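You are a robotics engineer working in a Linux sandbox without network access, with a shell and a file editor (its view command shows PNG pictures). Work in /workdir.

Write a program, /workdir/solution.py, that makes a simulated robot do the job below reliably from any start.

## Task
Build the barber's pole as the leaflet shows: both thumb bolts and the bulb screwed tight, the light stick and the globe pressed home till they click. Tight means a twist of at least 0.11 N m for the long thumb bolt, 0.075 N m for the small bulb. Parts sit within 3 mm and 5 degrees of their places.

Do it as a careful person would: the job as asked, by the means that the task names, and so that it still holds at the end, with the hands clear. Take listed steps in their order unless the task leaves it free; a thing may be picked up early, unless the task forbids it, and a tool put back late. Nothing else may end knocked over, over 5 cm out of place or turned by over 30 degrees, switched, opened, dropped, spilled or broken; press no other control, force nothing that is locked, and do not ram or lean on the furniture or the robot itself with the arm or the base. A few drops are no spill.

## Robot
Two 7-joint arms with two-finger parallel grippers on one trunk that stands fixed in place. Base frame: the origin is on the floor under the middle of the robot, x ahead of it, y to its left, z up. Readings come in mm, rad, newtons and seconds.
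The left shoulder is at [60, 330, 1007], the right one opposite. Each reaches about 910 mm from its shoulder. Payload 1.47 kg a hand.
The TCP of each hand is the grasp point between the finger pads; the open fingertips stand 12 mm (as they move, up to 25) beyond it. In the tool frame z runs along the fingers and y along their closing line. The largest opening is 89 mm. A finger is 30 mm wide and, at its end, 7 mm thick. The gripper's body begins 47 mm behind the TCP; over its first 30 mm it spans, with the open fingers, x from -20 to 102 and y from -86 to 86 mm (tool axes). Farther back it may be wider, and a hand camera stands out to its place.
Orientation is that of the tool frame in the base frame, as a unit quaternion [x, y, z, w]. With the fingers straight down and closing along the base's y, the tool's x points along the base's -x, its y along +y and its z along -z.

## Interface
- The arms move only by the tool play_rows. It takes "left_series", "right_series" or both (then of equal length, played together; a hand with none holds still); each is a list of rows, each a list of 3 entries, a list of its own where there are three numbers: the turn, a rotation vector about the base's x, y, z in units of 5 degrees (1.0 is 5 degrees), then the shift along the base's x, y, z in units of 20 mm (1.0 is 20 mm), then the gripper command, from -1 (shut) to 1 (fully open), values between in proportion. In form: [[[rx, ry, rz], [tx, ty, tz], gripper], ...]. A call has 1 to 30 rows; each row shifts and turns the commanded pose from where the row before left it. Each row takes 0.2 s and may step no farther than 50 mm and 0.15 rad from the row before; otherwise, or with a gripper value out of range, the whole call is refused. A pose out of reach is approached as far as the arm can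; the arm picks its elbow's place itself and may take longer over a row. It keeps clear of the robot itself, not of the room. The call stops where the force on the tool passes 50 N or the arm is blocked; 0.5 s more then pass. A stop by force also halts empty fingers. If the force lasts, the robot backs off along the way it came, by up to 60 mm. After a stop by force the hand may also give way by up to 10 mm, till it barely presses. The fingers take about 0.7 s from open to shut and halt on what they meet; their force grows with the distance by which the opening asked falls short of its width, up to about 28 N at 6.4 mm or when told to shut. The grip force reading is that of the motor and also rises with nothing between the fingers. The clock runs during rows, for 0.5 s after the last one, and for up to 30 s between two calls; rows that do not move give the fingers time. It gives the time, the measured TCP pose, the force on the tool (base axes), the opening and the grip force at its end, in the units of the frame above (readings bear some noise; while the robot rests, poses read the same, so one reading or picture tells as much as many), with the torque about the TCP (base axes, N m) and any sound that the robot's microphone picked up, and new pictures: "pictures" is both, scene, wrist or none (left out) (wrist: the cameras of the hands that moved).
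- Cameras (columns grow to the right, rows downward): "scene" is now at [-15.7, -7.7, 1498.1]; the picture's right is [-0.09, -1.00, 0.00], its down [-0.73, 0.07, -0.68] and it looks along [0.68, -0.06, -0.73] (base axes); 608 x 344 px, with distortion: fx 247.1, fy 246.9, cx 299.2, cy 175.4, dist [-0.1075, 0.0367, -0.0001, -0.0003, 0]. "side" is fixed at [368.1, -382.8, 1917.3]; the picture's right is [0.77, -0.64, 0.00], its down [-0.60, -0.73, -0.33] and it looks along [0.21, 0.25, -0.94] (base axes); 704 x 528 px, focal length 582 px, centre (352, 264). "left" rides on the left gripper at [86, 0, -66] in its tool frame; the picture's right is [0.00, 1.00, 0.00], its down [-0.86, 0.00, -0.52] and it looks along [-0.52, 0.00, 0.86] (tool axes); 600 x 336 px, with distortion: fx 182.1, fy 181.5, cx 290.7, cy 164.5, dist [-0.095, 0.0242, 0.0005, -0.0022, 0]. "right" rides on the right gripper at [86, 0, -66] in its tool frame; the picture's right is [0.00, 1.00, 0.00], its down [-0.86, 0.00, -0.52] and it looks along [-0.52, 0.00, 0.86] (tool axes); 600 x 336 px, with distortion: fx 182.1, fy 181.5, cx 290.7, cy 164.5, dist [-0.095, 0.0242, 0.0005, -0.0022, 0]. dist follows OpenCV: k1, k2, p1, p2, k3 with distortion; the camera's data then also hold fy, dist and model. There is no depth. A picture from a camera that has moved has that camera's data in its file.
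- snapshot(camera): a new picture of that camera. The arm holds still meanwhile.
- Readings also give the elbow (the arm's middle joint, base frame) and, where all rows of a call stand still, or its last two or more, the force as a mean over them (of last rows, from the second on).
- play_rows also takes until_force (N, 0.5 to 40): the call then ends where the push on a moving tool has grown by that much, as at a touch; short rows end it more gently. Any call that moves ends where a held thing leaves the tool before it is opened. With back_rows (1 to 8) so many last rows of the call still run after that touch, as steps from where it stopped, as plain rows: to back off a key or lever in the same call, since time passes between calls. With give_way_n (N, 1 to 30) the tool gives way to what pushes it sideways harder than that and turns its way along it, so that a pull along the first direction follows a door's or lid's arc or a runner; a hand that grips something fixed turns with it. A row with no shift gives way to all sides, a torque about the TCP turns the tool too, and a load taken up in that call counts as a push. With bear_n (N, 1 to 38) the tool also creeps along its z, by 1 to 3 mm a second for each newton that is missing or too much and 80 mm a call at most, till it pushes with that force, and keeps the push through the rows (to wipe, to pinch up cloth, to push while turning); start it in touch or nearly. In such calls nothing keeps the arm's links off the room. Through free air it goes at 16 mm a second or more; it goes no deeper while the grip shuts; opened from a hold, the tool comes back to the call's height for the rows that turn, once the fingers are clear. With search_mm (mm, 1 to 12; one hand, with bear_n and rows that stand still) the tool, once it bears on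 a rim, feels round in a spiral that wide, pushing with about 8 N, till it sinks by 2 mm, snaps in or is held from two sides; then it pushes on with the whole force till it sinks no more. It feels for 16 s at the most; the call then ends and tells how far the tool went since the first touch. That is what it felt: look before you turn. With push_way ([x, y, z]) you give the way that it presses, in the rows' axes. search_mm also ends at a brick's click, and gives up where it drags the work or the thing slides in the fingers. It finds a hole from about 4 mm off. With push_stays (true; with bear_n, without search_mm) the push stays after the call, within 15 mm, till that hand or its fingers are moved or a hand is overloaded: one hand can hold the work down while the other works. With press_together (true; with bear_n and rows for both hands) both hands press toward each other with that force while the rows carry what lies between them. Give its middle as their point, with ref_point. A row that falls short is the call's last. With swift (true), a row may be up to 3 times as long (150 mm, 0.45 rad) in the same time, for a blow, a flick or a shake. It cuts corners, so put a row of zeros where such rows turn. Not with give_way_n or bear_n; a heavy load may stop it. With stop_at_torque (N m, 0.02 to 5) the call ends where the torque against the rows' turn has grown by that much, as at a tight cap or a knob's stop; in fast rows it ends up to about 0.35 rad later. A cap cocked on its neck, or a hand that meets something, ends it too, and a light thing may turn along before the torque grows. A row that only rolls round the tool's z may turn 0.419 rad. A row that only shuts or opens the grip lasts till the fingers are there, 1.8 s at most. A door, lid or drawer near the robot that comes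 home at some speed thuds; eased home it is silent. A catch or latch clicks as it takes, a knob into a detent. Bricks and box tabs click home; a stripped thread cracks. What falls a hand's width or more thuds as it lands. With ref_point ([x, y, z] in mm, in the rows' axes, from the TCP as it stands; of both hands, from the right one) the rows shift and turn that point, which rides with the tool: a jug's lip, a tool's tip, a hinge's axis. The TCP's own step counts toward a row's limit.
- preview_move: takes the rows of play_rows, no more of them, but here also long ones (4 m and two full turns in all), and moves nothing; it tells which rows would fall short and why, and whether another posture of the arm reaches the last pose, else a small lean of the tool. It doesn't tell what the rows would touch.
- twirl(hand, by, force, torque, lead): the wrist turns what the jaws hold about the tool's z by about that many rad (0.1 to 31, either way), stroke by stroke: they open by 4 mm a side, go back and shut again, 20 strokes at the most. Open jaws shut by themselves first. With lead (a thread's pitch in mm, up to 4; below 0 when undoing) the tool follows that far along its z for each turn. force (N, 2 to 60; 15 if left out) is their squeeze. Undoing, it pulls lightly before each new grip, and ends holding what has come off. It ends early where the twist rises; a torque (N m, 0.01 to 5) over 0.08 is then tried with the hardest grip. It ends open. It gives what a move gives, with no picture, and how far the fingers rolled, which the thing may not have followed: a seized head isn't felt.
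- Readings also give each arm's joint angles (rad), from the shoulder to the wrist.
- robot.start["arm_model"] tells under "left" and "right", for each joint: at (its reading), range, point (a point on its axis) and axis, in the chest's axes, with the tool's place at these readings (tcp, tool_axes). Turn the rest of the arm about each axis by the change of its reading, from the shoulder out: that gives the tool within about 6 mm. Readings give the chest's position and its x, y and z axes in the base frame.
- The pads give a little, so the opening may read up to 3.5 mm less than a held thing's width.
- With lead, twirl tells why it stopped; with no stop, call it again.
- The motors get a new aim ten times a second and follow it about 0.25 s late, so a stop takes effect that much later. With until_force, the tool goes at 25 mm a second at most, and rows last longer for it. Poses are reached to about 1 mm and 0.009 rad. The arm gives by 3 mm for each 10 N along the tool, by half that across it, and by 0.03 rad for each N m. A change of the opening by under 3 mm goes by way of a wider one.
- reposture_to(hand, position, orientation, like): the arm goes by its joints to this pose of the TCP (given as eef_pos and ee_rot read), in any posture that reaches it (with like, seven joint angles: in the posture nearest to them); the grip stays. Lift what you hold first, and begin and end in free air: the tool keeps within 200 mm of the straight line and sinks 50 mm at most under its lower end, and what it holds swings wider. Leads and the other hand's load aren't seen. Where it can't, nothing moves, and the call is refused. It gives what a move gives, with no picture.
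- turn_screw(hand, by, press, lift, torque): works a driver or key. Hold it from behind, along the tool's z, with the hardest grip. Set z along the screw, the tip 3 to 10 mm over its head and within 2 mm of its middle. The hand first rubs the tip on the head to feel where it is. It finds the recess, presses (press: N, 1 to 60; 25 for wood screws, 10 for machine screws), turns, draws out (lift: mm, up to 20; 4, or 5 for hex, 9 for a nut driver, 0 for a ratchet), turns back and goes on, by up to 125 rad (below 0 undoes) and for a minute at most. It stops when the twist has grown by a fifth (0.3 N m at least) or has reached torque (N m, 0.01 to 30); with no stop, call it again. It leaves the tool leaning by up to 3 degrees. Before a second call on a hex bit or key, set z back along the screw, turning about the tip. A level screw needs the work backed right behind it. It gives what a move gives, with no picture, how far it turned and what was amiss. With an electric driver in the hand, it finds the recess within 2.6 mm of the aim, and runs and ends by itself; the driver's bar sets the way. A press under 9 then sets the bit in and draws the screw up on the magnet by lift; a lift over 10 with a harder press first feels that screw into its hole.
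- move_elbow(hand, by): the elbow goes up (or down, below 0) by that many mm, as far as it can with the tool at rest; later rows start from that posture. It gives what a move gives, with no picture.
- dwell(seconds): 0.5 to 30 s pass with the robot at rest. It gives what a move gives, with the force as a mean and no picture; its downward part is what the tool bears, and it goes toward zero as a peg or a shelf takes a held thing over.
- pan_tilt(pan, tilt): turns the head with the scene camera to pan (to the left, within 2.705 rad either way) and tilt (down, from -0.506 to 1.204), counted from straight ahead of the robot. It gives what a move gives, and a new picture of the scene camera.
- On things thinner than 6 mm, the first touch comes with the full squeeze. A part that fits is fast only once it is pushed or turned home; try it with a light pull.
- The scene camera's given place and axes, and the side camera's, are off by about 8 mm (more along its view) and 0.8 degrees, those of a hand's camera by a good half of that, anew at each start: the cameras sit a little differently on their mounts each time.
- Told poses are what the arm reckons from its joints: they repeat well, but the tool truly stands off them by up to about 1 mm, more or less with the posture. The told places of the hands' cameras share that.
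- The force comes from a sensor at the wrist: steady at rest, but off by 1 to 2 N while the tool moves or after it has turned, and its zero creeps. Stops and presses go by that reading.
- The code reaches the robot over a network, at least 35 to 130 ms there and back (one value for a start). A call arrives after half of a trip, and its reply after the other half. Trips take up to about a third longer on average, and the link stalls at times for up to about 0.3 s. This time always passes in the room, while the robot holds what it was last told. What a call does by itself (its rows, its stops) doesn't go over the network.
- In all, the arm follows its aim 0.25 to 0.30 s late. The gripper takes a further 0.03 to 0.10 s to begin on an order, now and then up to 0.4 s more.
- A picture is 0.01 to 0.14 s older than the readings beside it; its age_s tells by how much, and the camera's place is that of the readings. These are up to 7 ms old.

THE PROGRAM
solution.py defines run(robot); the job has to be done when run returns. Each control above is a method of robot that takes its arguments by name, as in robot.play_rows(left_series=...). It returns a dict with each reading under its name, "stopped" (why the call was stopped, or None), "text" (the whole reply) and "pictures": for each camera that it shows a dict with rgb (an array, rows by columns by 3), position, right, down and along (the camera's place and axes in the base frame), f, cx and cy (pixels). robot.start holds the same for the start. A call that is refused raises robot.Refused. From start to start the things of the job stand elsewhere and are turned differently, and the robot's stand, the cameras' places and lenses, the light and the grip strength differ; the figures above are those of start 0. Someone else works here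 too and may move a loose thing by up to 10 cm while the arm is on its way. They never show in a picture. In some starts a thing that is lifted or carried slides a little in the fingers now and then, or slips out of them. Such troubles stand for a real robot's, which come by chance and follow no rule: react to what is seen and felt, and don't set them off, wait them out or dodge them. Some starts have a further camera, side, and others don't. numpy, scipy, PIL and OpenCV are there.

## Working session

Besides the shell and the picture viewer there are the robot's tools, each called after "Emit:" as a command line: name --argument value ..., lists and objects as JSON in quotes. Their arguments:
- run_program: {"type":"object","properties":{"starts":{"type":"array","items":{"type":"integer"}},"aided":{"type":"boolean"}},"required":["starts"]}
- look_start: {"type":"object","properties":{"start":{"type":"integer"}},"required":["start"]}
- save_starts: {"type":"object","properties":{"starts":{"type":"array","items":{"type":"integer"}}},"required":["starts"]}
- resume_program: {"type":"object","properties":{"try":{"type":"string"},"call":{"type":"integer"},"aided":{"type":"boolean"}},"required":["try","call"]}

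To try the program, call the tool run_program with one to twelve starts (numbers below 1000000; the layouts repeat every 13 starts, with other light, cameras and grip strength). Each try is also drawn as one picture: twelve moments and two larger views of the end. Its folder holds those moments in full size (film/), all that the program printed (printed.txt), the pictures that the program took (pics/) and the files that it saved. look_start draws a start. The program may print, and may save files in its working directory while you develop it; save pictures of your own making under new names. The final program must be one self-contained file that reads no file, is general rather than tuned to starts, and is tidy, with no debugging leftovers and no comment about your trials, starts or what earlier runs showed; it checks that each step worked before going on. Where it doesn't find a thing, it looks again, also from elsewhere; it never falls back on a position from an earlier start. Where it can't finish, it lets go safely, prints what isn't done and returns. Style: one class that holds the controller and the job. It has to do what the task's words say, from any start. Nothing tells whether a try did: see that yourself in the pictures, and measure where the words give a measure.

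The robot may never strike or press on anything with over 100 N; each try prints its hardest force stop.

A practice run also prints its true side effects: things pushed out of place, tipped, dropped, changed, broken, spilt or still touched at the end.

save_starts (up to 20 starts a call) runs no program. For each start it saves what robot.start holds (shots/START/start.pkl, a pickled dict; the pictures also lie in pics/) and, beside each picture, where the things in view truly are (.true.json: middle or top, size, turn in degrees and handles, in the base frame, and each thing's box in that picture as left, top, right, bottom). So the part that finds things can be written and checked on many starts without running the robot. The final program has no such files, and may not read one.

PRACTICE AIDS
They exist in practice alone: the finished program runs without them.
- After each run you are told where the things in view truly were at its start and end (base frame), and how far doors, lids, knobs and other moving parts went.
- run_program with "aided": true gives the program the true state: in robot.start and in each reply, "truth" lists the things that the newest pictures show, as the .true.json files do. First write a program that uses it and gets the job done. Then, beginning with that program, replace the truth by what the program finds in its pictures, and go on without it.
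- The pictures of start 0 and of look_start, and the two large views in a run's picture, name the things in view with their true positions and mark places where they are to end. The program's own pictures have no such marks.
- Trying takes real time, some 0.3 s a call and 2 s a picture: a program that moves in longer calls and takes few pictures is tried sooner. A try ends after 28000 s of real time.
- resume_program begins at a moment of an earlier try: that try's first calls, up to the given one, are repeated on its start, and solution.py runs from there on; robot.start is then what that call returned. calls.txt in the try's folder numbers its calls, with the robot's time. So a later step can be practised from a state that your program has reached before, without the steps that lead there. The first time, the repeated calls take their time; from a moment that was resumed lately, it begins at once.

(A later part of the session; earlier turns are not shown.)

```bash
cd /workdir; wc -l m/*.py dev.py; cat m/00_head.py m/01_shapes.py m/02_util.py
```

```text
   23 m/00_head.py
   68 m/01_shapes.py
  187 m/02_util.py
  197 m/10_motion.py
  133 m/30_edges.py
  193 m/40_survey.py
  405 m/50_job.py
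   68 dev.py
 1274 total
"""Build the barber's pole: find the parts with the hand cameras, then fit them by sight and feel.

Lengths are in mm and angles in degrees, but for joint angles. A pose is a pair (place, axes).
"""
from collections import namedtuple
from functools import cache
from itertools import product
from types import SimpleNamespace

import cv2
import numpy as np
from scipy.optimize import least_squares
from scipy.spatial.transform import Rotation

HANDS = ('left', 'right')
X, Y, UP = np.eye(3)
ROUGH_TABLE_HEIGHT = 740.0
CAMERA_IN_TOOL = np.array([86.0, 0.0, -66.0])
FULLY_OPEN = 89.0
CELL = 2.0

# Least and greatest joint angles: the elbow stays up, clear of the furniture, and the wrist doesn't flip.
SAFE_JOINTS = (-3, -1, -0.6, 0.72, -1.9, -3, -3), (3, 3, 0.6, 3.2, 1.9, 3, 3)

# Shapes are lists of solids (kind, x, y, bottom, top, a, b), in mm from the middle of a thing's foot,
# with x toward its back. A rod, glass or ball has radius a and bore b; a box has half sides a and b.
SHAPES = {
    'base': [('rod', 0, 0, 10, 36, 62, 0), ('rod', 0, 0, 37, 39.5, 22.4, 0), ('rod', 0, 0, 43, 58, 10.9, 8),
             ('rod', 0, 45, 36, 58, 10.9, 8), ('rod', 0, -45, 36, 58, 10.9, 8),
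             ('box', -45.4, 0, 36, 44, 6, 29.2), ('box', -45.4, 0, 36, 44, 2.8, 25.8)],
    'rack': [('box', 0, 0, 0, 9, 52, 97.5), ('rod', 33, 78, 9, 69, 6.5, 0), ('rod', 33, 26, 9, 69, 6.5, 0),
             ('rod', 33, -26, 9, 40, 11, 0), ('rod', 33, -78, 9, 40, 11, 0), ('rod', -31, -78, 9, 39, 11, 0),
             ('rod', -31, -18, 9, 21, 10.3, 6.6), ('box', -33, 58, 9, 19, 4.5, 28.8)],
    'ring': [('rod', 0, 0, 0, 5, 19.4, 11.2), ('rod', 0, 0, 5, 20, 15.7, 10.9)],
    'stick': [('rod', 0, 0, 0, 124, 6.9, 0), ('rod', 0, 0, 127.8, 128, 5.55, 0)],
    'drum': [('rod', 0, 0, 0, 118, 18.8, 16.5)],
    'bush': [('rod', 0, 0, 0, 6, 16.4, 7.5), ('rod', 0, 0, 6, 16, 18.7, 7.4)],
    'tube': [('glass', 0, 0, 0, 150, 24.6, 0)],
    'collar': [('rod', 0, 0, 0, 18, 28.8, 26.3)],
    'pillar': [('rod', 0, 0, 0, 142, 6.6, 4.2)],
    'crown': [('rod', 0, 0, 0, 14, 28.8, 0), ('rod', 0, 0, 24, 38, 11.5, 7.1),
              ('rod', 0, 45, 0, 14.5, 11.6, 4.2), ('rod', 0, -45, 0, 14.5, 11.6, 4.2)],
    'bolt': [('rod', 0, 0, 0, 155, 3, 0), ('rod', 0, 0, 155, 173, 9.3, 0)],
    'bulb': [('rod', 0, 0, 0, 14, 6, 0), ('ball', 0, 0, 13.5, 41, 11, 0), ('rod', 0, 0, 41, 42.5, 8.1, 0)],
    'globe': [('rod', 0, 0, 0, 12, 15.8, 0), ('ball', 0, 0, 9, 65, 28.1, 0)],
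    'plate': [('box', 0, 0, 0, 34, 1.5, 25)],
}

# Where the rack keeps its parts.
RACKED = {'stick': (-31, -78, 9), 'pillar 1': (33, -78, 9), 'pillar 2': (33, -26, 9),
          'bolt 1': (33, 26, 9), 'bolt 2': (33, 78, 9), 'plate': (-33, 58, 9)}

# How a fallen part lies: the tilt of its axis, and the height of the middle of its foot.
FALLEN = {'ring': (104, 20), 'stick': (90, 7), 'drum': (90, 19), 'bush': (90, 19), 'tube': (90, 25), 'collar': (90, 29),
          'pillar': (90, 7), 'bolt': (87.7, 3), 'bulb': (80, 6), 'globe': (69, 15), 'plate': (90, 1.5)}
REVERSIBLE = ('drum', 'tube', 'collar', 'pillar')

# A circle (radius, height) on each loose thing, and its colour against the table: log red, blue and brightness.
TINTS = {'base': (33, 36, 0.62, 0, -0.6), 'rack': (12, 9, 0.11, -0.23, 0.1), 'collar': (27.7, 14, 0.12, -0.38, -0.1),
         'drum': (17.7, 118, 0.03, 0, 0.2), 'ring': (13.5, 18, 0.15, -0.68, 0.2), 'bush': (13, 16, -0.3, 0.45, -0.3),
         'crown': (19, 22, 0, 0.02, -0.15), 'globe': (12, 40, 0.02, 0, 0.5), 'tube': (8, 75, -0.05, 0, -0.15),
         'bulb': (4, 32, 0.06, -0.13, 0.5)}

# The leaflet's steps in their order.
# width, opening: of the fingers on the part and around it; hold: where they take it, above its foot;
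# low: the lowest that they may come on it; lean: of the tool, if there is a choice;
# seat: where the part's foot comes to rest, in the base's axes; mouth: the height at which it first meets the pole;
# slack: within this of its seat nothing can catch it; fall: how far it slides by itself, where fingers can't follow.
Step = namedtuple('Step', 'width opening hold low lean seat mouth slack fall', defaults=[0])
STEPS = {
    'ring': Step(33, 52, 13, 5, 30, (0, 0, 43), 58, 7),
    'stick': Step(14, 30, 117, 0, 30, (0, 0, 43), 63, 9),
    'drum': Step(38, 52, 104, 0, 30, (0, 0, 48), 171, 7),
    'bush': Step(38, 52, 11, 6, 30, (0, 0, 160), 171, 3),
    'tube': Step(50, 66, 135, 0, 30, (0, 0, 36), 176, 1.5),
    'collar': Step(59, 75, 9, 3, 65, (0, 0, 36), 186, 8, 31),
    'pillar 1': Step(14, 28, 134, 0, 30, (0, 45, 44), 58, 7),
    'pillar 2': Step(14, 28, 134, 0, 30, (0, -45, 44), 58, 7),
    'crown': Step(23, 62, 31, 25, 30, (0, 0, 180), 186, 2.5),
    'bolt 1': Step(20, 34, 160, 0, 30, (0, 45, 43), 195, 8, 17),
    'bolt 2': Step(20, 34, 160, 0, 30, (0, -45, 43), 195, 8, 17),
    'bulb': Step(22, 40, 30, 19, 30, (0, 0, 210), 218, 4),
    'globe': Step(56, 74, 37, 0, 30, (0, 0, 204), 248, 8),
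    'plate': Step(50, 66, 26, 11, 60, (-45.4, 0, 36), 44, 4),
}
TURNED = ('crown', 'plate')
CLICKING = ('stick', 'globe')

# turns, sink: from resting to tight; tips: the fingertips' height on the part; tight: N m.
Thread = namedtuple('Thread', 'turns sink tips tight')
THREADS = {'bolt 1': Thread(4, 4, 161, 0.11), 'bolt 2': Thread(4, 4, 161, 0.11), 'bulb': Thread(2, 5, 19, 0.075)}


def turn(axis, degrees):
    return Rotation.from_rotvec(np.radians(degrees) * np.asarray(axis, float)).as_matrix()


def tool_axes(yaw, lean):
    """Fingers down and leaning toward the heading yaw, with the camera on that side."""
    return turn(UP, yaw) @ turn(Y, -lean) @ np.diag([1.0, -1.0, -1.0])


def heading(way):
    return float(np.degrees(np.arctan2(way[1], way[0])))


def wrap(degrees, period=360):
    return (degrees + period / 2) % period - period / 2


def norm(vectors):
    return np.linalg.norm(vectors, axis=-1)


def fingertip(gap):
    """How far the fingertips stand beyond the TCP at this opening."""
    return np.sqrt(55 ** 2 - (gap / 2 - 9) ** 2) - 30


def shifted(pose, step):
    """A pose (place, axes) after a shift in mm and a turn in degrees, both in its own axes."""
    place, axes = pose
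    return place + axes @ step[:3], axes @ turn(step[3:], 1)


def moved(pose, way):
    return pose[0] + way, pose[1]


def raised(pose, z):
    return moved(pose, max(0.0, z - pose[0][2]) * UP)


def chain(frame, pose):
    """A pose given in a frame, as a pose in the room."""
    return frame[0] + frame[1] @ pose[0], frame[1] @ pose[1]


def relative(frame, pose):
    """A pose in the room, as seen from a frame."""
    return (pose[0] - frame[0]) @ frame[1], frame[1].T @ pose[1]


def grid(**spans):
    """All steps within the given (reach, pitch) along x, y, z and about them (a, b, c)."""
    values = [np.arange(-spans[k][0], spans[k][0] + 1e-6, spans[k][1]) if k in spans else [0.0] for k in 'xyzabc']
    return np.array(list(product(*values)))


def flat_steps(axes, steps):
    """Steps given in the room's axes, as steps in these axes."""
    return np.hstack([steps[:, :3] @ axes, steps[:, 3:] @ axes])


def displaced(shape, x, y, z):
    return [(kind, u + x, v + y, bottom + z, top + z, a, b) for kind, u, v, bottom, top, a, b in shape]


def upright(pose):
    return pose[1][2, 2] > 0.99


def kind_of(name):
    return name.split()[0]


def shape_of(name, x=0, y=0, z=0):
    return displaced(SHAPES[kind_of(name)], x, y, z)


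def height_of(name):
    return max(solid[4] for solid in shape_of(name))


def posts(shape, pose):
    """Upright cylinders (x, y, top, radius) that cover a shape."""
    place, axes = pose
    tipped = norm(axes[:2, 2])
    rows = []
    for kind, x, y, bottom, top, a, b in shape:
        if kind == 'box':
            line = np.linspace((x, y + a - b, top), (x, y - a + b, top), 7)
        else:
            line = np.linspace((x, y, top), (x, y, bottom), 1 + round(tipped * (top - bottom) / 8))
        rows += [(*(place + axes @ point + a * tipped * UP), a) for point in line]
    return rows


@cache
def gripper_balls(gap):
    """Balls (x, y, z, radius) in the tool's axes that cover the fingers, their links, the body and the camera."""
    y, tip = gap / 2, fingertip(gap)
    bars = [((x, y + 3.5, tip - 3.5, 3.5), (x, y + 5.5, tip - 36, 5.5)) for x in (-11, 0, 11)]
    for x in (-8, 8):
        knuckle = (x, y + 28, tip - 63, 12)
        bars += [((x, y + 11, tip - 46, 10), knuckle), (knuckle, (x, 40, -95, 13))]
    bars += [((0, 15, -67, 20), (0, 25, -90, 22)), ((0, 15, -115, 38), (0, 0, -150, 42)),
             ((0, 0, -150, 44), (0, 0, -270, 48)), ((86, 0, -74, 17), (86, 25, -74, 17)),
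             ((86, 10, -80, 20), (35, 10, -140, 22)), ((21, 0, -53, 7.5), (21, 25, -53, 7.5))]
    balls = np.vstack([np.linspace(*bar, 6) for bar in bars])
    return np.vstack([balls, balls * (1, -1, 1, 1)])


def solid_edges(solid, eye, pitch):
    """Points and directions along the rims and flanks of one solid, pitch rad apart as seen from eye."""
    kind, x, y, bottom, top, a, b = solid
    middle = np.array([x, y, 0.0])

    def line(start, end, least=1):
        near, far = norm(start - eye), norm(end - eye)
        count = int(np.clip(norm((start - eye) / near - (end - eye) / far) / pitch, least, 24))
        share = (np.arange(count)[:, None] + 0.5) / count
        share = share * near / (share * near + (1 - share) * far)
        return start + share * (end - start), np.tile((end - start) / norm(end - start), (count, 1))

    def loop(centre, u, v):
        count = int(np.clip(2 * np.pi * norm(u) / norm(centre - eye) / pitch, 10, 60))
        angle = np.linspace(0, 2 * np.pi, count, endpoint=False)[:, None]
        return centre + np.cos(angle) * u + np.sin(angle) * v, (np.cos(angle) * v - np.sin(angle) * u) / norm(u)

    if kind == 'box':
        corners = middle + np.array([(a, b, top), (-a, b, top), (-a, -b, top), (a, -b, top)])
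        edges = [line(corners[k - 1], corners[k], 10) for k in range(4)]
        face = corners[(corners[:, 0] > x) == (eye[0] > x)]
        feet = face - (top - bottom) * UP
        return edges + [line(*feet), *map(line, face, feet)] if top - bottom > 20 else edges
    if kind == 'ball':
        centre, size = middle + UP * (bottom + top) / 2, np.array([a, a, (top - bottom) / 2])
        sight = (eye - centre) / size
        u, v = np.linalg.svd(sight[None])[2][1:] * np.sqrt(max(1 - 1 / (sight @ sight), 0.01))
        return [loop(centre + size * sight / (sight @ sight), size * u, size * v)]
    edges = [loop(middle + z * UP, r * X, r * Y) for z, r in ((top, a), (top, b), (bottom, a)) if r]
    away = norm((eye - middle)[:2])
    if away > 1.2 * a and top - bottom > 8:
        for side in (-1, 1):
            flank = middle + a * turn(UP, heading(eye - middle) + side * np.degrees(np.arccos(a / away))) @ X
            edges.append(line(flank + bottom * UP, flank + top * UP))
    return edges


def outline(shape, eye, behind=(), pitch=0.01):
    """The edges of a shape that eye can see, all in the shape's axes. The solids in behind only hide edges."""
    points, ways = map(np.vstack, zip(*(edge for solid in shape for edge in solid_edges(solid, eye, pitch))))
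    sight = eye - points
    sight[np.abs(sight[:, 2]) < 1e-3, 2] = 1e-3
    seen = np.ones(len(points), bool)
    for kind, x, y, bottom, top, a, b in [*shape, *behind]:
        if kind in ('glass', 'box'):
            continue
        inset = (0.3 * (top - bottom), 0.1 * a) if kind == 'ball' else (0.5, 0.3)
        span = np.sort((np.array([[bottom + inset[0]], [top - inset[0]]]) - points[:, 2]) / sight[:, 2], axis=0)
        span = span.clip(0, 1)
        flat = points[:, :2] - (x, y)
        nearest = np.clip(-(flat * sight[:, :2]).sum(1) / (norm(sight[:, :2]) ** 2 + 1e-9), *span)
        off_axis = norm(flat + np.array([nearest, *span])[..., None] * sight[:, :2])
        seen &= (span[1] <= span[0]) | (off_axis[0] > a - inset[1]) | (off_axis.max(0) < b)
    return points[seen], ways[seen]


def grain(image, sharpen=1):
    """The edges of an image as vectors of the doubled angle, 1 long at most."""
    du, dv = (cv2.Scharr(image, -1, *way, scale=1 / 32) for way in ((1, 0), (0, 1)))
    uu, vv, uv = (np.einsum('ijk,ijk->ij', *pair) for pair in ((du, du), (dv, dv), (du, dv)))
    power = np.sqrt((uu + vv) * cv2.dilate(uu + vv, np.ones((sharpen, sharpen))))
    return np.dstack([uu - vv, 2 * uv]) / (power + 0.02 ** 2)[..., None]


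def doubled(normals):
    u, v = normals[..., 0], normals[..., 1]
    return np.stack([u * u - v * v, 2 * u * v], -1)


def sample(image, pixels, mode=cv2.INTER_LINEAR):
    """The image at a table of pixels; zero outside it."""
    return cv2.remap(image, pixels.astype(np.float32), None, mode)


class PoleBuilder:
```

```bash
cd /workdir; cat m/10_motion.py
```

```text
    """The controller and the job.

    LookupError means that a part is not where it was thought to be, and its step begins anew.
    RuntimeError means that the job can't go on.
    """

    def __init__(self, robot):
        self.robot = robot
        self.now = robot.start
        self.arms = {hand: self.read_arm(hand) for hand in HANDS}
        self.mount = {hand: np.zeros(6) for hand in HANDS}
        self.jaws = {hand: FULLY_OPEN for hand in HANDS}
        self.hand = HANDS[0]
        self.table = ROUGH_TABLE_HEIGHT
        self.things = {}
        self.clutter = []
        self.first_chart = None
        self.fitted = {}
        self.tightened = []
        self.held = None
        self.sounds = ''

    # ---------------------------------------------------------------- reach and room

    def read_arm(self, hand):
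        model = {key: np.array(value, float) for key, value in self.now['arm_model'][hand].items()}
        chest = np.array(self.now['chest position']), np.array(self.now['chest axes']).T
        points = chest[0] + model['point'] @ chest[1].T
        low, high = (model['range'] + (0.03, -0.03)).T.clip(*SAFE_JOINTS)
        return SimpleNamespace(at=model['at'], points=points, axes=model['axis'] @ chest[1].T, shoulder=points[0],
                               low=low, high=high, tool=self.tool(hand))

    def kinematics(self, hand, joints):
        """The tool's pose at these joint angles, and a point on each joint's axis with that axis."""
        arm = self.arms[hand]
        frame, lines = (np.zeros(3), np.eye(3)), []
        turns = Rotation.from_rotvec(arm.axes * (joints - arm.at)[:, None]).as_matrix()
        for point, axis, swing in zip(arm.points, arm.axes, turns):
            lines.append(chain(frame, (point, axis)))
            frame = chain(frame, (point - swing @ point, swing))
        return chain(frame, arm.tool), np.array(lines)

    def posture(self, hand, pose):
        """Joint angles with the elbow up that reach this pose, or None."""
        arm = self.arms[hand]
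        side, bearing = arm.axes[0][2], heading(pose[0] - arm.shoulder)
        roll = wrap(heading(pose[1][:, 1]) + 90 - bearing)
        joints = np.array([side * np.radians(bearing), 0.2, 0, 1.8, 0, 0.6, -side * np.radians(roll)])
        for _ in range(40):
            joints = joints.clip(arm.low, arm.high)
            (place, axes), lines = self.kinematics(hand, joints)
            miss = np.r_[(pose[0] - place) / 300, Rotation.from_matrix(pose[1] @ axes.T).as_rotvec()]
            if norm(miss) < 0.002:
                return joints
            effect = np.hstack([np.cross(lines[:, 1], place - lines[:, 0]) / 300, lines[:, 1]]).T
            ease = np.array([1, 1, 0.005, 1, 1, 1, 1])
            for _ in range(2):
                step = ease * (effect.T @ np.linalg.solve(effect * ease @ effect.T + 1e-5 * np.eye(6), miss))
                ease = ease * ((joints + step).clip(arm.low, arm.high) != joints)
            joints = joints + step * min(1, 0.3 / (np.abs(step).max() + 1e-9))
        return None

    def reaches(self, hand, *poses):
        return all(self.posture(hand, pose) is not None for pose in poses)

    def bearing(self, hand, place):
        return heading(place - self.arms[hand].shoulder)

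    def distance(self, hand, place):
        return norm((place - self.arms[hand].shoulder)[:2])

    def wrist_room(self, hand, pose):
        """How far the wrist is from over the shoulder; the less, the more the elbow sticks out behind."""
        return self.distance(hand, pose[0] - 270 * pose[1][:, 2])

    def nearest_hand(self, place):
        return min(HANDS, key=lambda hand: self.distance(hand, place))

    def pole(self):
        """The shape of the pole as far as it is built."""
        return SHAPES['base'] + [solid for name, seat in self.fitted.items() for solid in shape_of(name, *seat)]

    def obstacles(self, but=None):
        rows = [row for name, pose in self.things.items() if name != but
                for row in posts(self.pole() if name == 'base' else shape_of(name), pose)]
        return np.array(rows + self.clutter).reshape(-1, 4)

    def clearance(self, pose, gap, obstacles):
        """The least distance from the gripper to the obstacles; below 0 also where it would touch the table."""
        balls = gripper_balls(gap)
        centres = pose[0] + balls[:, :3] @ pose[1].T
        if (centres[:, 2] - balls[:, 3]).min() < self.table + 1:
            return -1.0
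        aside = norm(centres[:, None, :2] - obstacles[:, :2]) - obstacles[:, 3]
        above = centres[:, 2:] - obstacles[:, 2]
        apart = np.where((aside > 0) & (above > 0), np.hypot(aside, above), np.maximum(aside, above))
        return (apart - balls[:, 3:]).min()

    def headroom(self, start, end):
        """The top of the highest thing along the way."""
        obstacles = self.obstacles()
        aside = norm(np.linspace(start, end, 20)[:, None, :2] - obstacles[:, :2]).min(0) - obstacles[:, 3]
        return obstacles[aside < 130, 2].max(initial=self.table)

    def cruise_height(self):
        return self.obstacles()[:, 2].max(initial=self.table + 180) + 80

    # ---------------------------------------------------------------- moving

    def call(self, control, **arguments):
        self.now = getattr(self.robot, control)(**arguments)
        self.sounds += str(self.now.get('heard') or '')
        if self.held and self.gap() < STEPS[self.held.name].width - 8:
            name, self.things[self.held.name] = self.held.name, self.held.stand
            self.held = None
            raise LookupError(f'the {name} slipped from the fingers')

    def tool(self, hand=None):
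        hand = hand or self.hand
        return np.array(self.now[f'{hand}_eef_pos']), Rotation.from_quat(self.now[f'{hand}_ee_rot']).as_matrix()

    def load(self):
        """The pose of the held part."""
        return chain(self.tool(), self.held.pose)

    def gap(self):
        return self.now[f'{self.hand}_finger_gap']

    def row(self, way=(0, 0, 0), swing=(0, 0, 0)):
        return [[float(a) / 5 for a in swing], [float(a) / 20 for a in way], 2 * self.jaws[self.hand] / FULLY_OPEN - 1]

    def play(self, rows, **options):
        """Play rows with the working hand. Tells whether they ran to their end."""
        self.call('play_rows', **{f'{self.hand}_series': rows}, **options)
        return not self.now['stopped']

    def shift(self, way, swing=(0, 0, 0), pace=30, **options):
        count = int(np.clip(np.ceil(max(norm(way) / pace, norm(swing) / 7)), 1, 30))
        return self.play([self.row(np.divide(way, count), np.divide(swing, count))] * count, **options)

    def move(self, pose, **options):
        place, axes = self.tool()
        return self.shift(pose[0] - place, Rotation.from_matrix(pose[1] @ axes.T).as_rotvec(degrees=True), **options)

    def rise(self, z, **options):
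        if z > self.tool()[0][2] + 3:
            self.move(raised(self.tool(), z), **options)

    def grip(self, gap):
        gap = float(min(gap, FULLY_OPEN))
        if gap != self.jaws[self.hand]:
            self.jaws[self.hand] = gap
            self.play([self.row()])

    def swing_to(self, pose):
        """Go through free air by the joints, which also brings the elbow back up."""
        joints = self.posture(self.hand, pose)
        if joints is not None:
            try:
                return self.call('reposture_to', hand=self.hand, position=pose[0].tolist(), like=joints.tolist(),
                                 orientation=Rotation.from_matrix(pose[1]).as_quat().tolist())
            except self.robot.Refused:
                pass
        self.move(pose, pace=40)

    def park(self):
        self.rise(self.cruise_height())
        self.swing_to((self.arms[self.hand].shoulder + (450, 0, 80), tool_axes(0, 25)))

    def travel(self, hand, pose):
        """Bring an empty hand over a pose, above all things; the other hand makes room."""
        if hand != self.hand:
            self.park()
            self.hand = hand
        self.rise(self.cruise_height())
        self.swing_to(raised(pose, self.cruise_height()))

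    def look(self):
        picture = self.robot.snapshot(camera=self.hand)['pictures'][self.hand]
        return self.prepare(self.hand, picture, self.tool(), self.gap())

    def look_from(self, eye, hand=None, yaw=0, roll=0, lean=None):
        """A list of the view down from this place; empty where the camera can't safely get there."""
        hand = hand or self.nearest_hand(eye)
        lean = min(lean or np.clip((self.distance(hand, eye) - 150) / 13, 12, 36), (self.distance(hand, eye) - 320) / 2.8)
        axes = tool_axes(self.bearing(hand, eye) + yaw, lean)
        pose = eye - axes @ CAMERA_IN_TOOL, axes @ turn(UP, roll)
        high = raised(pose, self.cruise_height())
        low = pose[0][2] < high[0][2]
        if (lean < 5 or not self.reaches(hand, pose, high)
                or (low and self.clearance(pose, FULLY_OPEN, self.obstacles()) < 15)):
            return []
        self.travel(hand, pose)
        self.grip(FULLY_OPEN)
        if low:
            self.move(pose)
        return [self.look()]
```

```bash
cd /workdir; cat m/50_job.py
```

```text
    def examine(self, name, pose):
        """Look closely where a part may be. Gives its pose and score."""
        middle = height_of(name) / 2 * np.eye(6)[2]
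        shape, pose = shape_of(name, z=-middle[2]), shifted(pose, middle)
        hand = self.nearest_hand(pose[0])
        over = np.r_[pose[0][:2], max(self.table + 240, self.headroom(pose[0], pose[0]) + 150)]
        back = np.clip((self.distance(hand, pose[0]) - 430) / 2, -60, 70)
        views = [view for x, y in ((0, -90), (back, 0), (0, 90))
                 for view in self.look_from(over - turn(UP, self.bearing(hand, over)) @ (min(x, back), y, 0), hand)]
        turns = 0 if upright(pose) and name not in TURNED else 200 / max(height_of(name), 50)
        grids = [flat_steps(pose[1], size * grid(x=(4, 1), y=(4, 1), c=(2 * turns, turns / 2 or 1))) for size in (1, 0.2)]
        resting = self.search(views, shape, pose, *grids)
        if not upright(pose):
            grids = [size * steps for size in (1, 0.4, 0.15)
                     for steps in (grid(x=(24, 2), y=(4, 1), b=(24, 2)), grid(y=(3, 1), z=(10, 1), a=(5, 1)))]
            propped = self.search(views, shape, resting[0], *grids, inertia=0.0005)
            resting = propped if propped[1] > resting[1] + 0.06 else resting
        self.note('examine', name, resting[1], shifted(resting[0], -middle))
        return shifted(resting[0], -middle), resting[1]

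    def whereabouts(self, name, last):
        """Where a missing part may be: where it last stood, then wherever the table looks changed."""
        yield last
        for height, ahead in ((360, 0), (420, 50)):
            chart = self.survey(height, ahead)
            score, rack = self.scan(chart, 'rack', self.standing('rack', heading(self.things['rack'][1][:, 0])))[0]
            if score > 0.3 and norm(rack[0] - self.things['rack'][0]) > 5:
                self.map_rack(rack)
                if name in RACKED:
                    yield self.things.pop(name)
            found = self.scan(chart, name, self.standing(name, 0) + self.lying(name), self.first_chart)
            yield from (pose for score, pose in found[:4] if score > 0.08)

    def relocate(self, name, last):
        """Find a part that was moved or has fallen."""
        self.things.pop(name, None)
        best, least = None, 0.28
        for guess in self.whereabouts(name, last):
            pose, score = self.examine(name, guess)
            if score > least:
                best, least = pose, score
            if score > 0.38:
                break
        if best is None:
            raise RuntimeError(f'the {name} is not to be seen')
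        self.things[name] = best

    # ---------------------------------------------------------------- choosing a grasp

    @staticmethod
    def grasp(name, yaw, lean, depth):
        """The tool's pose in the part's own axes, with the part's axis this far from the fingertips."""
        step, axes = STEPS[name], tool_axes(yaw, lean)
        overhang = depth * abs(axes[2, 2]) + 15 * abs(axes[2, 0]) + 1
        return max(step.hold, step.low + overhang) * UP - (fingertip(step.width) - depth) * axes[:, 2], axes

    def seat(self, name, height=None):
        """The part's pose on the pole, or over that with its foot at this height on the base."""
        x, y, z = STEPS[name].seat
        return self.by_base(x, y, height or z), self.things['base'][1]

    def lookout(self, name, over):
        """From the tool's pose over the mouth: a pose further back, from which the camera sees the mouth."""
        way = over[1][:, 2] * (1, 1, 0)
        return moved(over, 22 * UP - (45 + STEPS[name].opening / 4) * way / norm(way))

    def rate(self, name, hand, obstacles, gap, pose, *more):
        """What it costs to bring the hand to this pose with a part, or None where there is no room for it."""
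        askew = abs(wrap(heading(pose[1][:, 2]) - self.bearing(hand, pose[0]))) * norm(pose[1][:2, 2])
        room = min(self.clearance(each, gap, obstacles) for each in (pose, *more)) if askew < 50 else 0
        if room < 0.5:
            return None
        high = max(self.cruise_height(), self.headroom(self.things[name][0], self.seat(name)[0]) + 35 + STEPS[name].hold)
        cost = (askew / 20) ** 2 + max(0, 14 - room) / 3 + max(0, 270 - self.wrist_room(hand, pose)) / 10
        return SimpleNamespace(cost=cost, reached=cache(lambda: self.reaches(hand, pose, raised(pose, high))))

    def options(self, name, part, hand, lean, obstacles):
        """All ways to take the part from this pose and fit it, with this hand and lean."""
        step = STEPS[name]
        yaws = [180 * (lean < 0)] if name == 'plate' else range(0, 360, 10)
        for depth in [17] if upright(part) else [17, 13, 10, 7, 5, 3, 0]:
            grasps = {yaw: self.grasp(name, yaw, lean, depth) for yaw in yaws}
            takes = {yaw: self.rate(name, hand, obstacles, step.opening, chain(part, grasps[yaw]))
                     for yaw in yaws if upright(part) or yaw == 0}
            if any(takes.values()):
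                break
        else:
            return []
        puts = {yaw: self.rate(name, hand, obstacles, step.width + 4, chain(self.seat(name, step.seat[2] + step.fall), grasp),
                               self.lookout(name, chain(self.seat(name, step.mouth), grasp))) for yaw, grasp in grasps.items()}
        far = max(self.distance(hand, part[0]), self.distance(hand, self.seat(name)[0]))
        cost = abs(lean - step.lean) / 8 + (far + self.distance(hand, part[0])) / 200 + 30 / (depth + 2)
        return [SimpleNamespace(cost=cost + takes[take].cost + puts[put].cost, hand=hand, part=part,
                                take=grasps[take], put=grasps[put], ends=(takes[take], puts[put]))
                for take, put in product(takes, puts)
                if takes[take] and puts[put] and (name != 'crown' or (take - put) % 180 == 0)]

    def plan(self, name):
        """The best way to take and fit a part."""
        parts, obstacles = [self.things[name]], self.obstacles(but=name)
        leans = [-22, -16, -11, 60, 65] if name == 'plate' else range(10, 70, 5)
        if not upright(parts[0]):
            leans = range(30, 95, 5)
            if kind_of(name) in REVERSIBLE:
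                parts.append(chain(parts[0], (height_of(name) * UP, turn(X, 180))))
        hands = [hand for hand in HANDS if self.mount[hand].any()]
        options = [option for choice in product(parts, hands, leans) for option in self.options(name, *choice, obstacles)]
        for option in sorted(options, key=lambda option: option.cost):
            if all(end.reached() for end in option.ends):
                self.things[name] = option.part
                return option
        raise RuntimeError(f'there is no way to take the {name}')

    # ---------------------------------------------------------------- taking a part

    def sight(self, view, name, reach, across=None):
        """Measure a part where it stands, within reach of where it is thought to be."""
        turns, across = 3 * (name in TURNED), reach if across is None else across
        rack = shape_of('rack', *np.negative(RACKED[name])) if name in RACKED else ()
        grids = (grid(x=(reach, 1), y=(across, 1), c=(turns, 3)), grid(x=(0.5, 0.5), y=(min(across, 0.5), 0.5), c=(turns, 1)))
        pose, score = self.measure(view, name, self.things[name], grids, (1, min(across, 1), 0, 0, 0, turns), rack)
        self.note('sight', name, score, pose)
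        if score < 0.25 and reach > 2:
            raise LookupError(f'the {name} is not where it was')
        self.things[name] = pose
        return pose

    def take(self, name, plan):
        step, standing = STEPS[name], upright(self.things[name])

        def grasp(above=0):
            return moved(chain(self.things[name], plan.take), above * UP)

        self.travel(plan.hand, grasp(55))
        self.grip(max(step.opening, 60 * standing))
        self.move(grasp(55))
        if standing:
            self.sight(self.look(), name, 12)
        self.grip(step.opening)
        self.move(grasp(30), until_force=4)
        if not self.move(grasp(), pace=4, until_force=4):
            self.shift(0.7 * UP)
        if standing:
            self.sight(self.look(), name, 6)
        if norm(grasp()[0] - self.tool()[0]) > 5:
            raise LookupError(f'the {name} is not between the fingers')
        self.grip(0)
        if abs(self.gap() + 1.5 - step.width) > 4.5:
            self.grip(step.opening)
            raise LookupError(f'the fingers did not close on the {name}')
        view = self.look()
        place, axes = relative(view.tool, shifted(self.things[name], step.hold * np.eye(6)[2]))
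        if name != 'globe':
            axes = turn(np.cross(Y, axes[:, 2]), np.degrees(axes[1, 2])) @ axes
        self.things[name] = chain(view.tool, (place * (1, 0, 1) - step.hold * axes[:, 2], axes))
        pose = self.sight(view, name, 1, 0) if name == 'plate' else self.sight(view, name, 2)
        seeming, _ = self.measure(view, name, pose, [grid()], self.freedom(name) * (1, 1, 2, 0, 0, 0))
        self.note('hold', name, 0, seeming)
        self.held = SimpleNamespace(name=name, pose=relative(self.tool(), self.things.pop(name)), stand=pose,
                                    skew=(seeming[0] - pose[0]) @ self.tool()[1])
        off_middle = np.clip(self.held.pose[0][1], -1.5, 1.5) / 2
        self.mount[self.hand][0] -= off_middle
        self.held.pose = moved(self.held.pose, -off_middle * Y)
        self.shift((75 if name in RACKED else 30) * UP, pace=8)

    @staticmethod
    def freedom(name):
        """The steps of a held part that the camera can tell; it sees the plate only edge on."""
        return np.array([1, name != 'plate', name != 'plate', 0, 0, name in TURNED])

    def check_hold(self, view):
        """Measure how the part sits in the fingers. The skew is how far off that was while its place was known."""
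        name, skew = self.held.name, self.tool()[1] @ self.held.skew
        pose = moved(self.load(), skew)
        level = turn(UP, 90 - heading(self.tool()[1][:, 1])) @ pose[1]
        steps = (grid(x=(5, 0.5), y=(0.5, 0.5), z=(16, 1)) - (0, 0, 10, 0, 0, 0)) * self.freedom(name)
        pose, score = self.measure(view, name, pose, [flat_steps(level, steps)], self.freedom(name) * (1, 1, 2, 0, 0, 2))
        self.note('hold', name, score, pose)
        self.held.pose = relative(self.tool(), moved(pose, -skew))

    # ---------------------------------------------------------------- fitting a part

    def sight_pole(self, view, behind=()):
        """Measure where the pole stands now."""
        pose, score = self.search([view], self.pole(), self.things['base'], grid(x=(9, 1), y=(9, 1)),
                                  grid(x=(1, 0.5), y=(1, 0.5), c=(6, 1.5)), behind=behind)
        self.note('pole', 'base', score, pose, self.pole(), behind)
        self.things['base'] = self.refine([view], self.pole(), pose, (1, 1, 0, 0, 0, 1), behind)

    def aim(self, name):
        """The tool's pose that holds the part's foot just at its mouth, from a picture of both."""
        step = STEPS[name]
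        view = self.look()
        self.check_hold(view)
        behind = shape_of(name, *relative(self.things['base'], self.load())[0])[:2]
        self.sight_pole(view, behind)
        reach = 50 if name == 'crown' else 5
        mouth = [solid for solid in self.pole()
                 if abs(solid[4] - step.mouth) < 11 and norm(np.subtract(solid[1:3], step.seat[:2])) < reach]
        frame = self.refine([view], mouth, self.things['base'], (0.6, 0.6, 0, 0, 0, name == 'crown'), self.pole() + behind)
        self.note('mouth', 'base', 0, frame, mouth, self.pole() + behind)
        target = chain(frame, (np.r_[step.seat[:2], step.mouth], np.eye(3)))
        axes = self.load()[1]
        swing = np.degrees(np.cross(axes[:, 2], UP))
        if name in TURNED:
            swing[2] = wrap(heading(target[1][:, 0]) - heading(axes[:, 0]), 180)
        axes = turn(swing, 1) @ self.tool()[1]
        return target[0] - axes @ self.held.pose[0], axes

    def carry(self, goal):
        """Bring the held part over all things to this pose of the tool."""
        hanging = max(norm(self.held.pose[0]), 25) + (35 if upright(self.load()) else 70)
        high = self.headroom(self.tool()[0], goal[0]) + hanging
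        self.rise(high)
        self.swing_to(raised(goal, high))
        self.move(goal)

    def foot_height(self):
        return self.load()[0][2] - self.things['base'][0][2]

    def lower(self, depth, force=3, **options):
        """Lower the held part till it touches. Gives how far it went."""
        before = self.foot_height()
        while self.shift(-min(depth - (before - self.foot_height()), 110) * UP, pace=4, until_force=force, **options):
            if before - self.foot_height() > depth - 2:
                break
        return before - self.foot_height()

    def clicked(self):
        return 'snap' in self.sounds or 'click' in self.sounds

    def feel_in(self, name, over):
        """Bring the part down from over its mouth; where it catches, try a little to each side."""
        step = STEPS[name]
        home = step.seat[2] + step.fall
        beyond = 0 if step.fall else 6
        self.sounds = ''
        self.move(moved(over, 20 * UP), until_force=5)
        for height in (14, 9, 4):
            if not self.shift((over[0] + height * UP - self.tool()[0]) * (0.5, 0.5, 1), until_force=3):
                break
        else:
            self.lower(self.foot_height() - home + beyond)
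        for _ in range(5):
            if step.fall and home + step.slack < self.foot_height() < step.mouth - 5:
                self.lower(self.foot_height() - home, 4, give_way_n=1)
            place, caught = self.tool()[0], self.foot_height()
            if self.clicked() or caught < home + step.slack:
                return True
            nearly, walls = caught < home + 5, []
            spots = [(1.1, angle) for angle in (0, 180, 60, 240, 120, 300)]
            for radius, angle in spots + [(2.2, angle) for angle in range(0, 360, 36) if not nearly] + [(0, 0)]:
                aside = radius * turn(UP, heading(over[1][:, 2]) + angle) @ X
                self.shift(2.5 * UP)
                self.shift((place + aside - self.tool()[0]) * (1, 1, 0))
                walls.append(-aside @ self.now[f'{self.hand}_force'])
                self.lower(self.foot_height() - home + beyond)
                if self.clicked() or self.foot_height() < caught - 2:
                    break
            else:
                self.note('walls', name, np.mean(walls), self.load())
                return nearly or (np.mean(walls) > 2 and not step.fall)
        return False

    def press_home(self):
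        """Press harder and harder till the part clicks."""
        for force in (6, 10, 15, 20, 26):
            if not self.clicked():
                self.shift(-12 * UP, pace=1, until_force=force)
        return self.clicked()

    def let_go(self):
        name, self.held = self.held.name, None
        self.grip(STEPS[name].width + 4)
        self.shift(45 * UP, pace=8)

    def inspect(self, name):
        """See from the side that a part has come to rest on its seat."""
        seat = self.seat(name)[0]
        eye = np.r_[seat[:2], max(self.table + 290, seat[2] + height_of(name) + 130)]
        leans = (50, 35) if self.distance(self.hand, seat) > 600 else (25,)
        views = (view for rise, yaw, lean in product((0, 50), (0, -35, 35), leans) for view in self.look_from(
            eye + turn(UP, self.bearing(self.hand, seat) + yaw) @ (-2.6 * lean, 0, rise), self.hand, yaw, lean=lean))
        view = next(views)
        self.sight_pole(view, shape_of(name, *STEPS[name].seat))
        behind = displaced(self.pole(), *np.negative(STEPS[name].seat))
        grids = [grid(y=(2, 0.5), z=(20, 0.5)) + (0, 0, 16, 0, 0, 0)]
        pose, score = self.measure(view, name, self.seat(name), grids, (0.3, 0.3, 2, 0.3, 0.3, 0), behind)
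        self.note('seat', name, score, pose, None, behind)
        return pose, score > 0.3 and norm(pose[0] - self.seat(name)[0]) < 4.5

    def put(self, name, plan):
        """Bring the held part to its seat and let it go."""
        self.carry(self.lookout(name, chain(self.seat(name, STEPS[name].mouth), plan.put)))
        for _ in range(3):
            over = self.aim(name)
            if self.feel_in(name, over) and (name not in CLICKING or self.press_home()):
                return self.let_go()
            self.rise(over[0][2] + 22, pace=8)
            self.move(self.lookout(name, over))
        raise RuntimeError(f'the {name} does not go into its place')

    def fit(self, name):
        """Take one part to its place on the pole, also where it gets moved or dropped on the way."""
        for _ in range(6):
            plan = self.plan(name)
            last = self.things[name]
            try:
                self.take(name, plan)
                self.put(name, plan)
            except LookupError as trouble:
                print(trouble)
            if norm((self.tool()[0] - self.seat(name)[0])[:2]) < 35:
                last, seated = self.inspect(name)
                if seated:
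                    self.things.pop(name, None)
                    self.fitted[name] = STEPS[name].seat
                    return
            self.relocate(name, last)
        raise RuntimeError(f'the {name} could not be fitted')

    # ---------------------------------------------------------------- screwing

    def roll(self, degrees, gap):
        """Set the fingers, then turn about the tool's own axis; clockwise from above is positive."""
        self.jaws[self.hand] = gap
        count = int(abs(degrees) // 23) + 1
        self.play([self.row()] + [self.row(swing=self.tool()[1][:, 2] * degrees / count)] * count)

    def twist(self, axis):
        """The torque against a clockwise turn about the upright line through axis."""
        lever = np.cross(self.tool()[0] - axis, self.now[f'{self.hand}_force']) / 1000
        return self.now[f'{self.hand}_torque'][2] + lever[2]

    def screw(self, name):
        """Spin the part down with a light grip that slips at the end, then tighten it with a hard one."""
        thread, width = THREADS[name], STEPS[name].width
        tips = self.fitted[name][2] + thread.tips
        hand = self.nearest_hand(self.seat(name)[0])

        def station(axis, lean):
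            axes = tool_axes(self.bearing(hand, axis), lean)
            return axis + 6 * UP - (fingertip(width) - 6) * axes[:, 2], axes

        axis = self.seat(name, tips)[0]
        lean = next((lean for lean in range(20) if self.reaches(hand, moved(station(axis, lean), 12 * UP))), 20)
        above = moved(station(axis, 30), 55 * UP)
        self.travel(hand, above)
        self.grip(width + 26)
        self.move(above)
        view = self.look()
        self.sight_pole(view)
        head = shape_of(name, *self.fitted[name])[1:]
        frame, score = self.search([view], head, self.things['base'], grid(x=(3, 0.5), y=(3, 0.5)))
        self.note('head', 'base', score, frame, head)
        axis = chain(frame, (np.r_[self.fitted[name][:2], tips], UP))[0]
        self.grip(width + 10)
        self.move(moved(station(axis, lean), 20 * UP))
        self.move(station(axis, lean), pace=8)
        for degrees in (-90, -47):
            self.jaws[hand] = width - 2.5
            self.play([self.row()] * 4, give_way_n=1)
            self.roll(degrees, width + 8)
        strokes = int(thread.turns * 360 / 274) + 1
        for _ in range(5):
            for stroke in range(strokes):
                self.roll(274, width - 3)
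                self.roll(-274 if stroke < strokes - 1 else -155, width + 8)
            slack = self.twist(axis)
            self.grip(0)
            turned = 0
            while turned < 24 and self.twist(axis) - slack < 1.45 * thread.tight:
                self.shift((0, 0, 0), -2 * UP)
                turned += 2
            if self.twist(axis) - slack > 1.2 * thread.tight:
                break
            self.roll(-119 - turned, width + 8)
            strokes = 1
        else:
            self.grip(width + 8)
            raise RuntimeError(f'the {name} does not come tight')
        self.grip(width + 8)
        self.shift(20 * UP, pace=8)
        self.move(above)
        self.fitted[name] = np.subtract(self.fitted[name], thread.sink * UP)
        self.tightened.append(name)

    # ---------------------------------------------------------------- the job

    def build(self):
        self.find_everything()
        for name in STEPS:
            self.fit(name)
            if name in THREADS and name != 'bolt 1':
                for part in THREADS:
                    if part in self.fitted and part not in self.tightened:
                        self.screw(part)
        self.park()

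    def note(self, *a): pass


def run(robot):
    PoleBuilder(robot).build()
```

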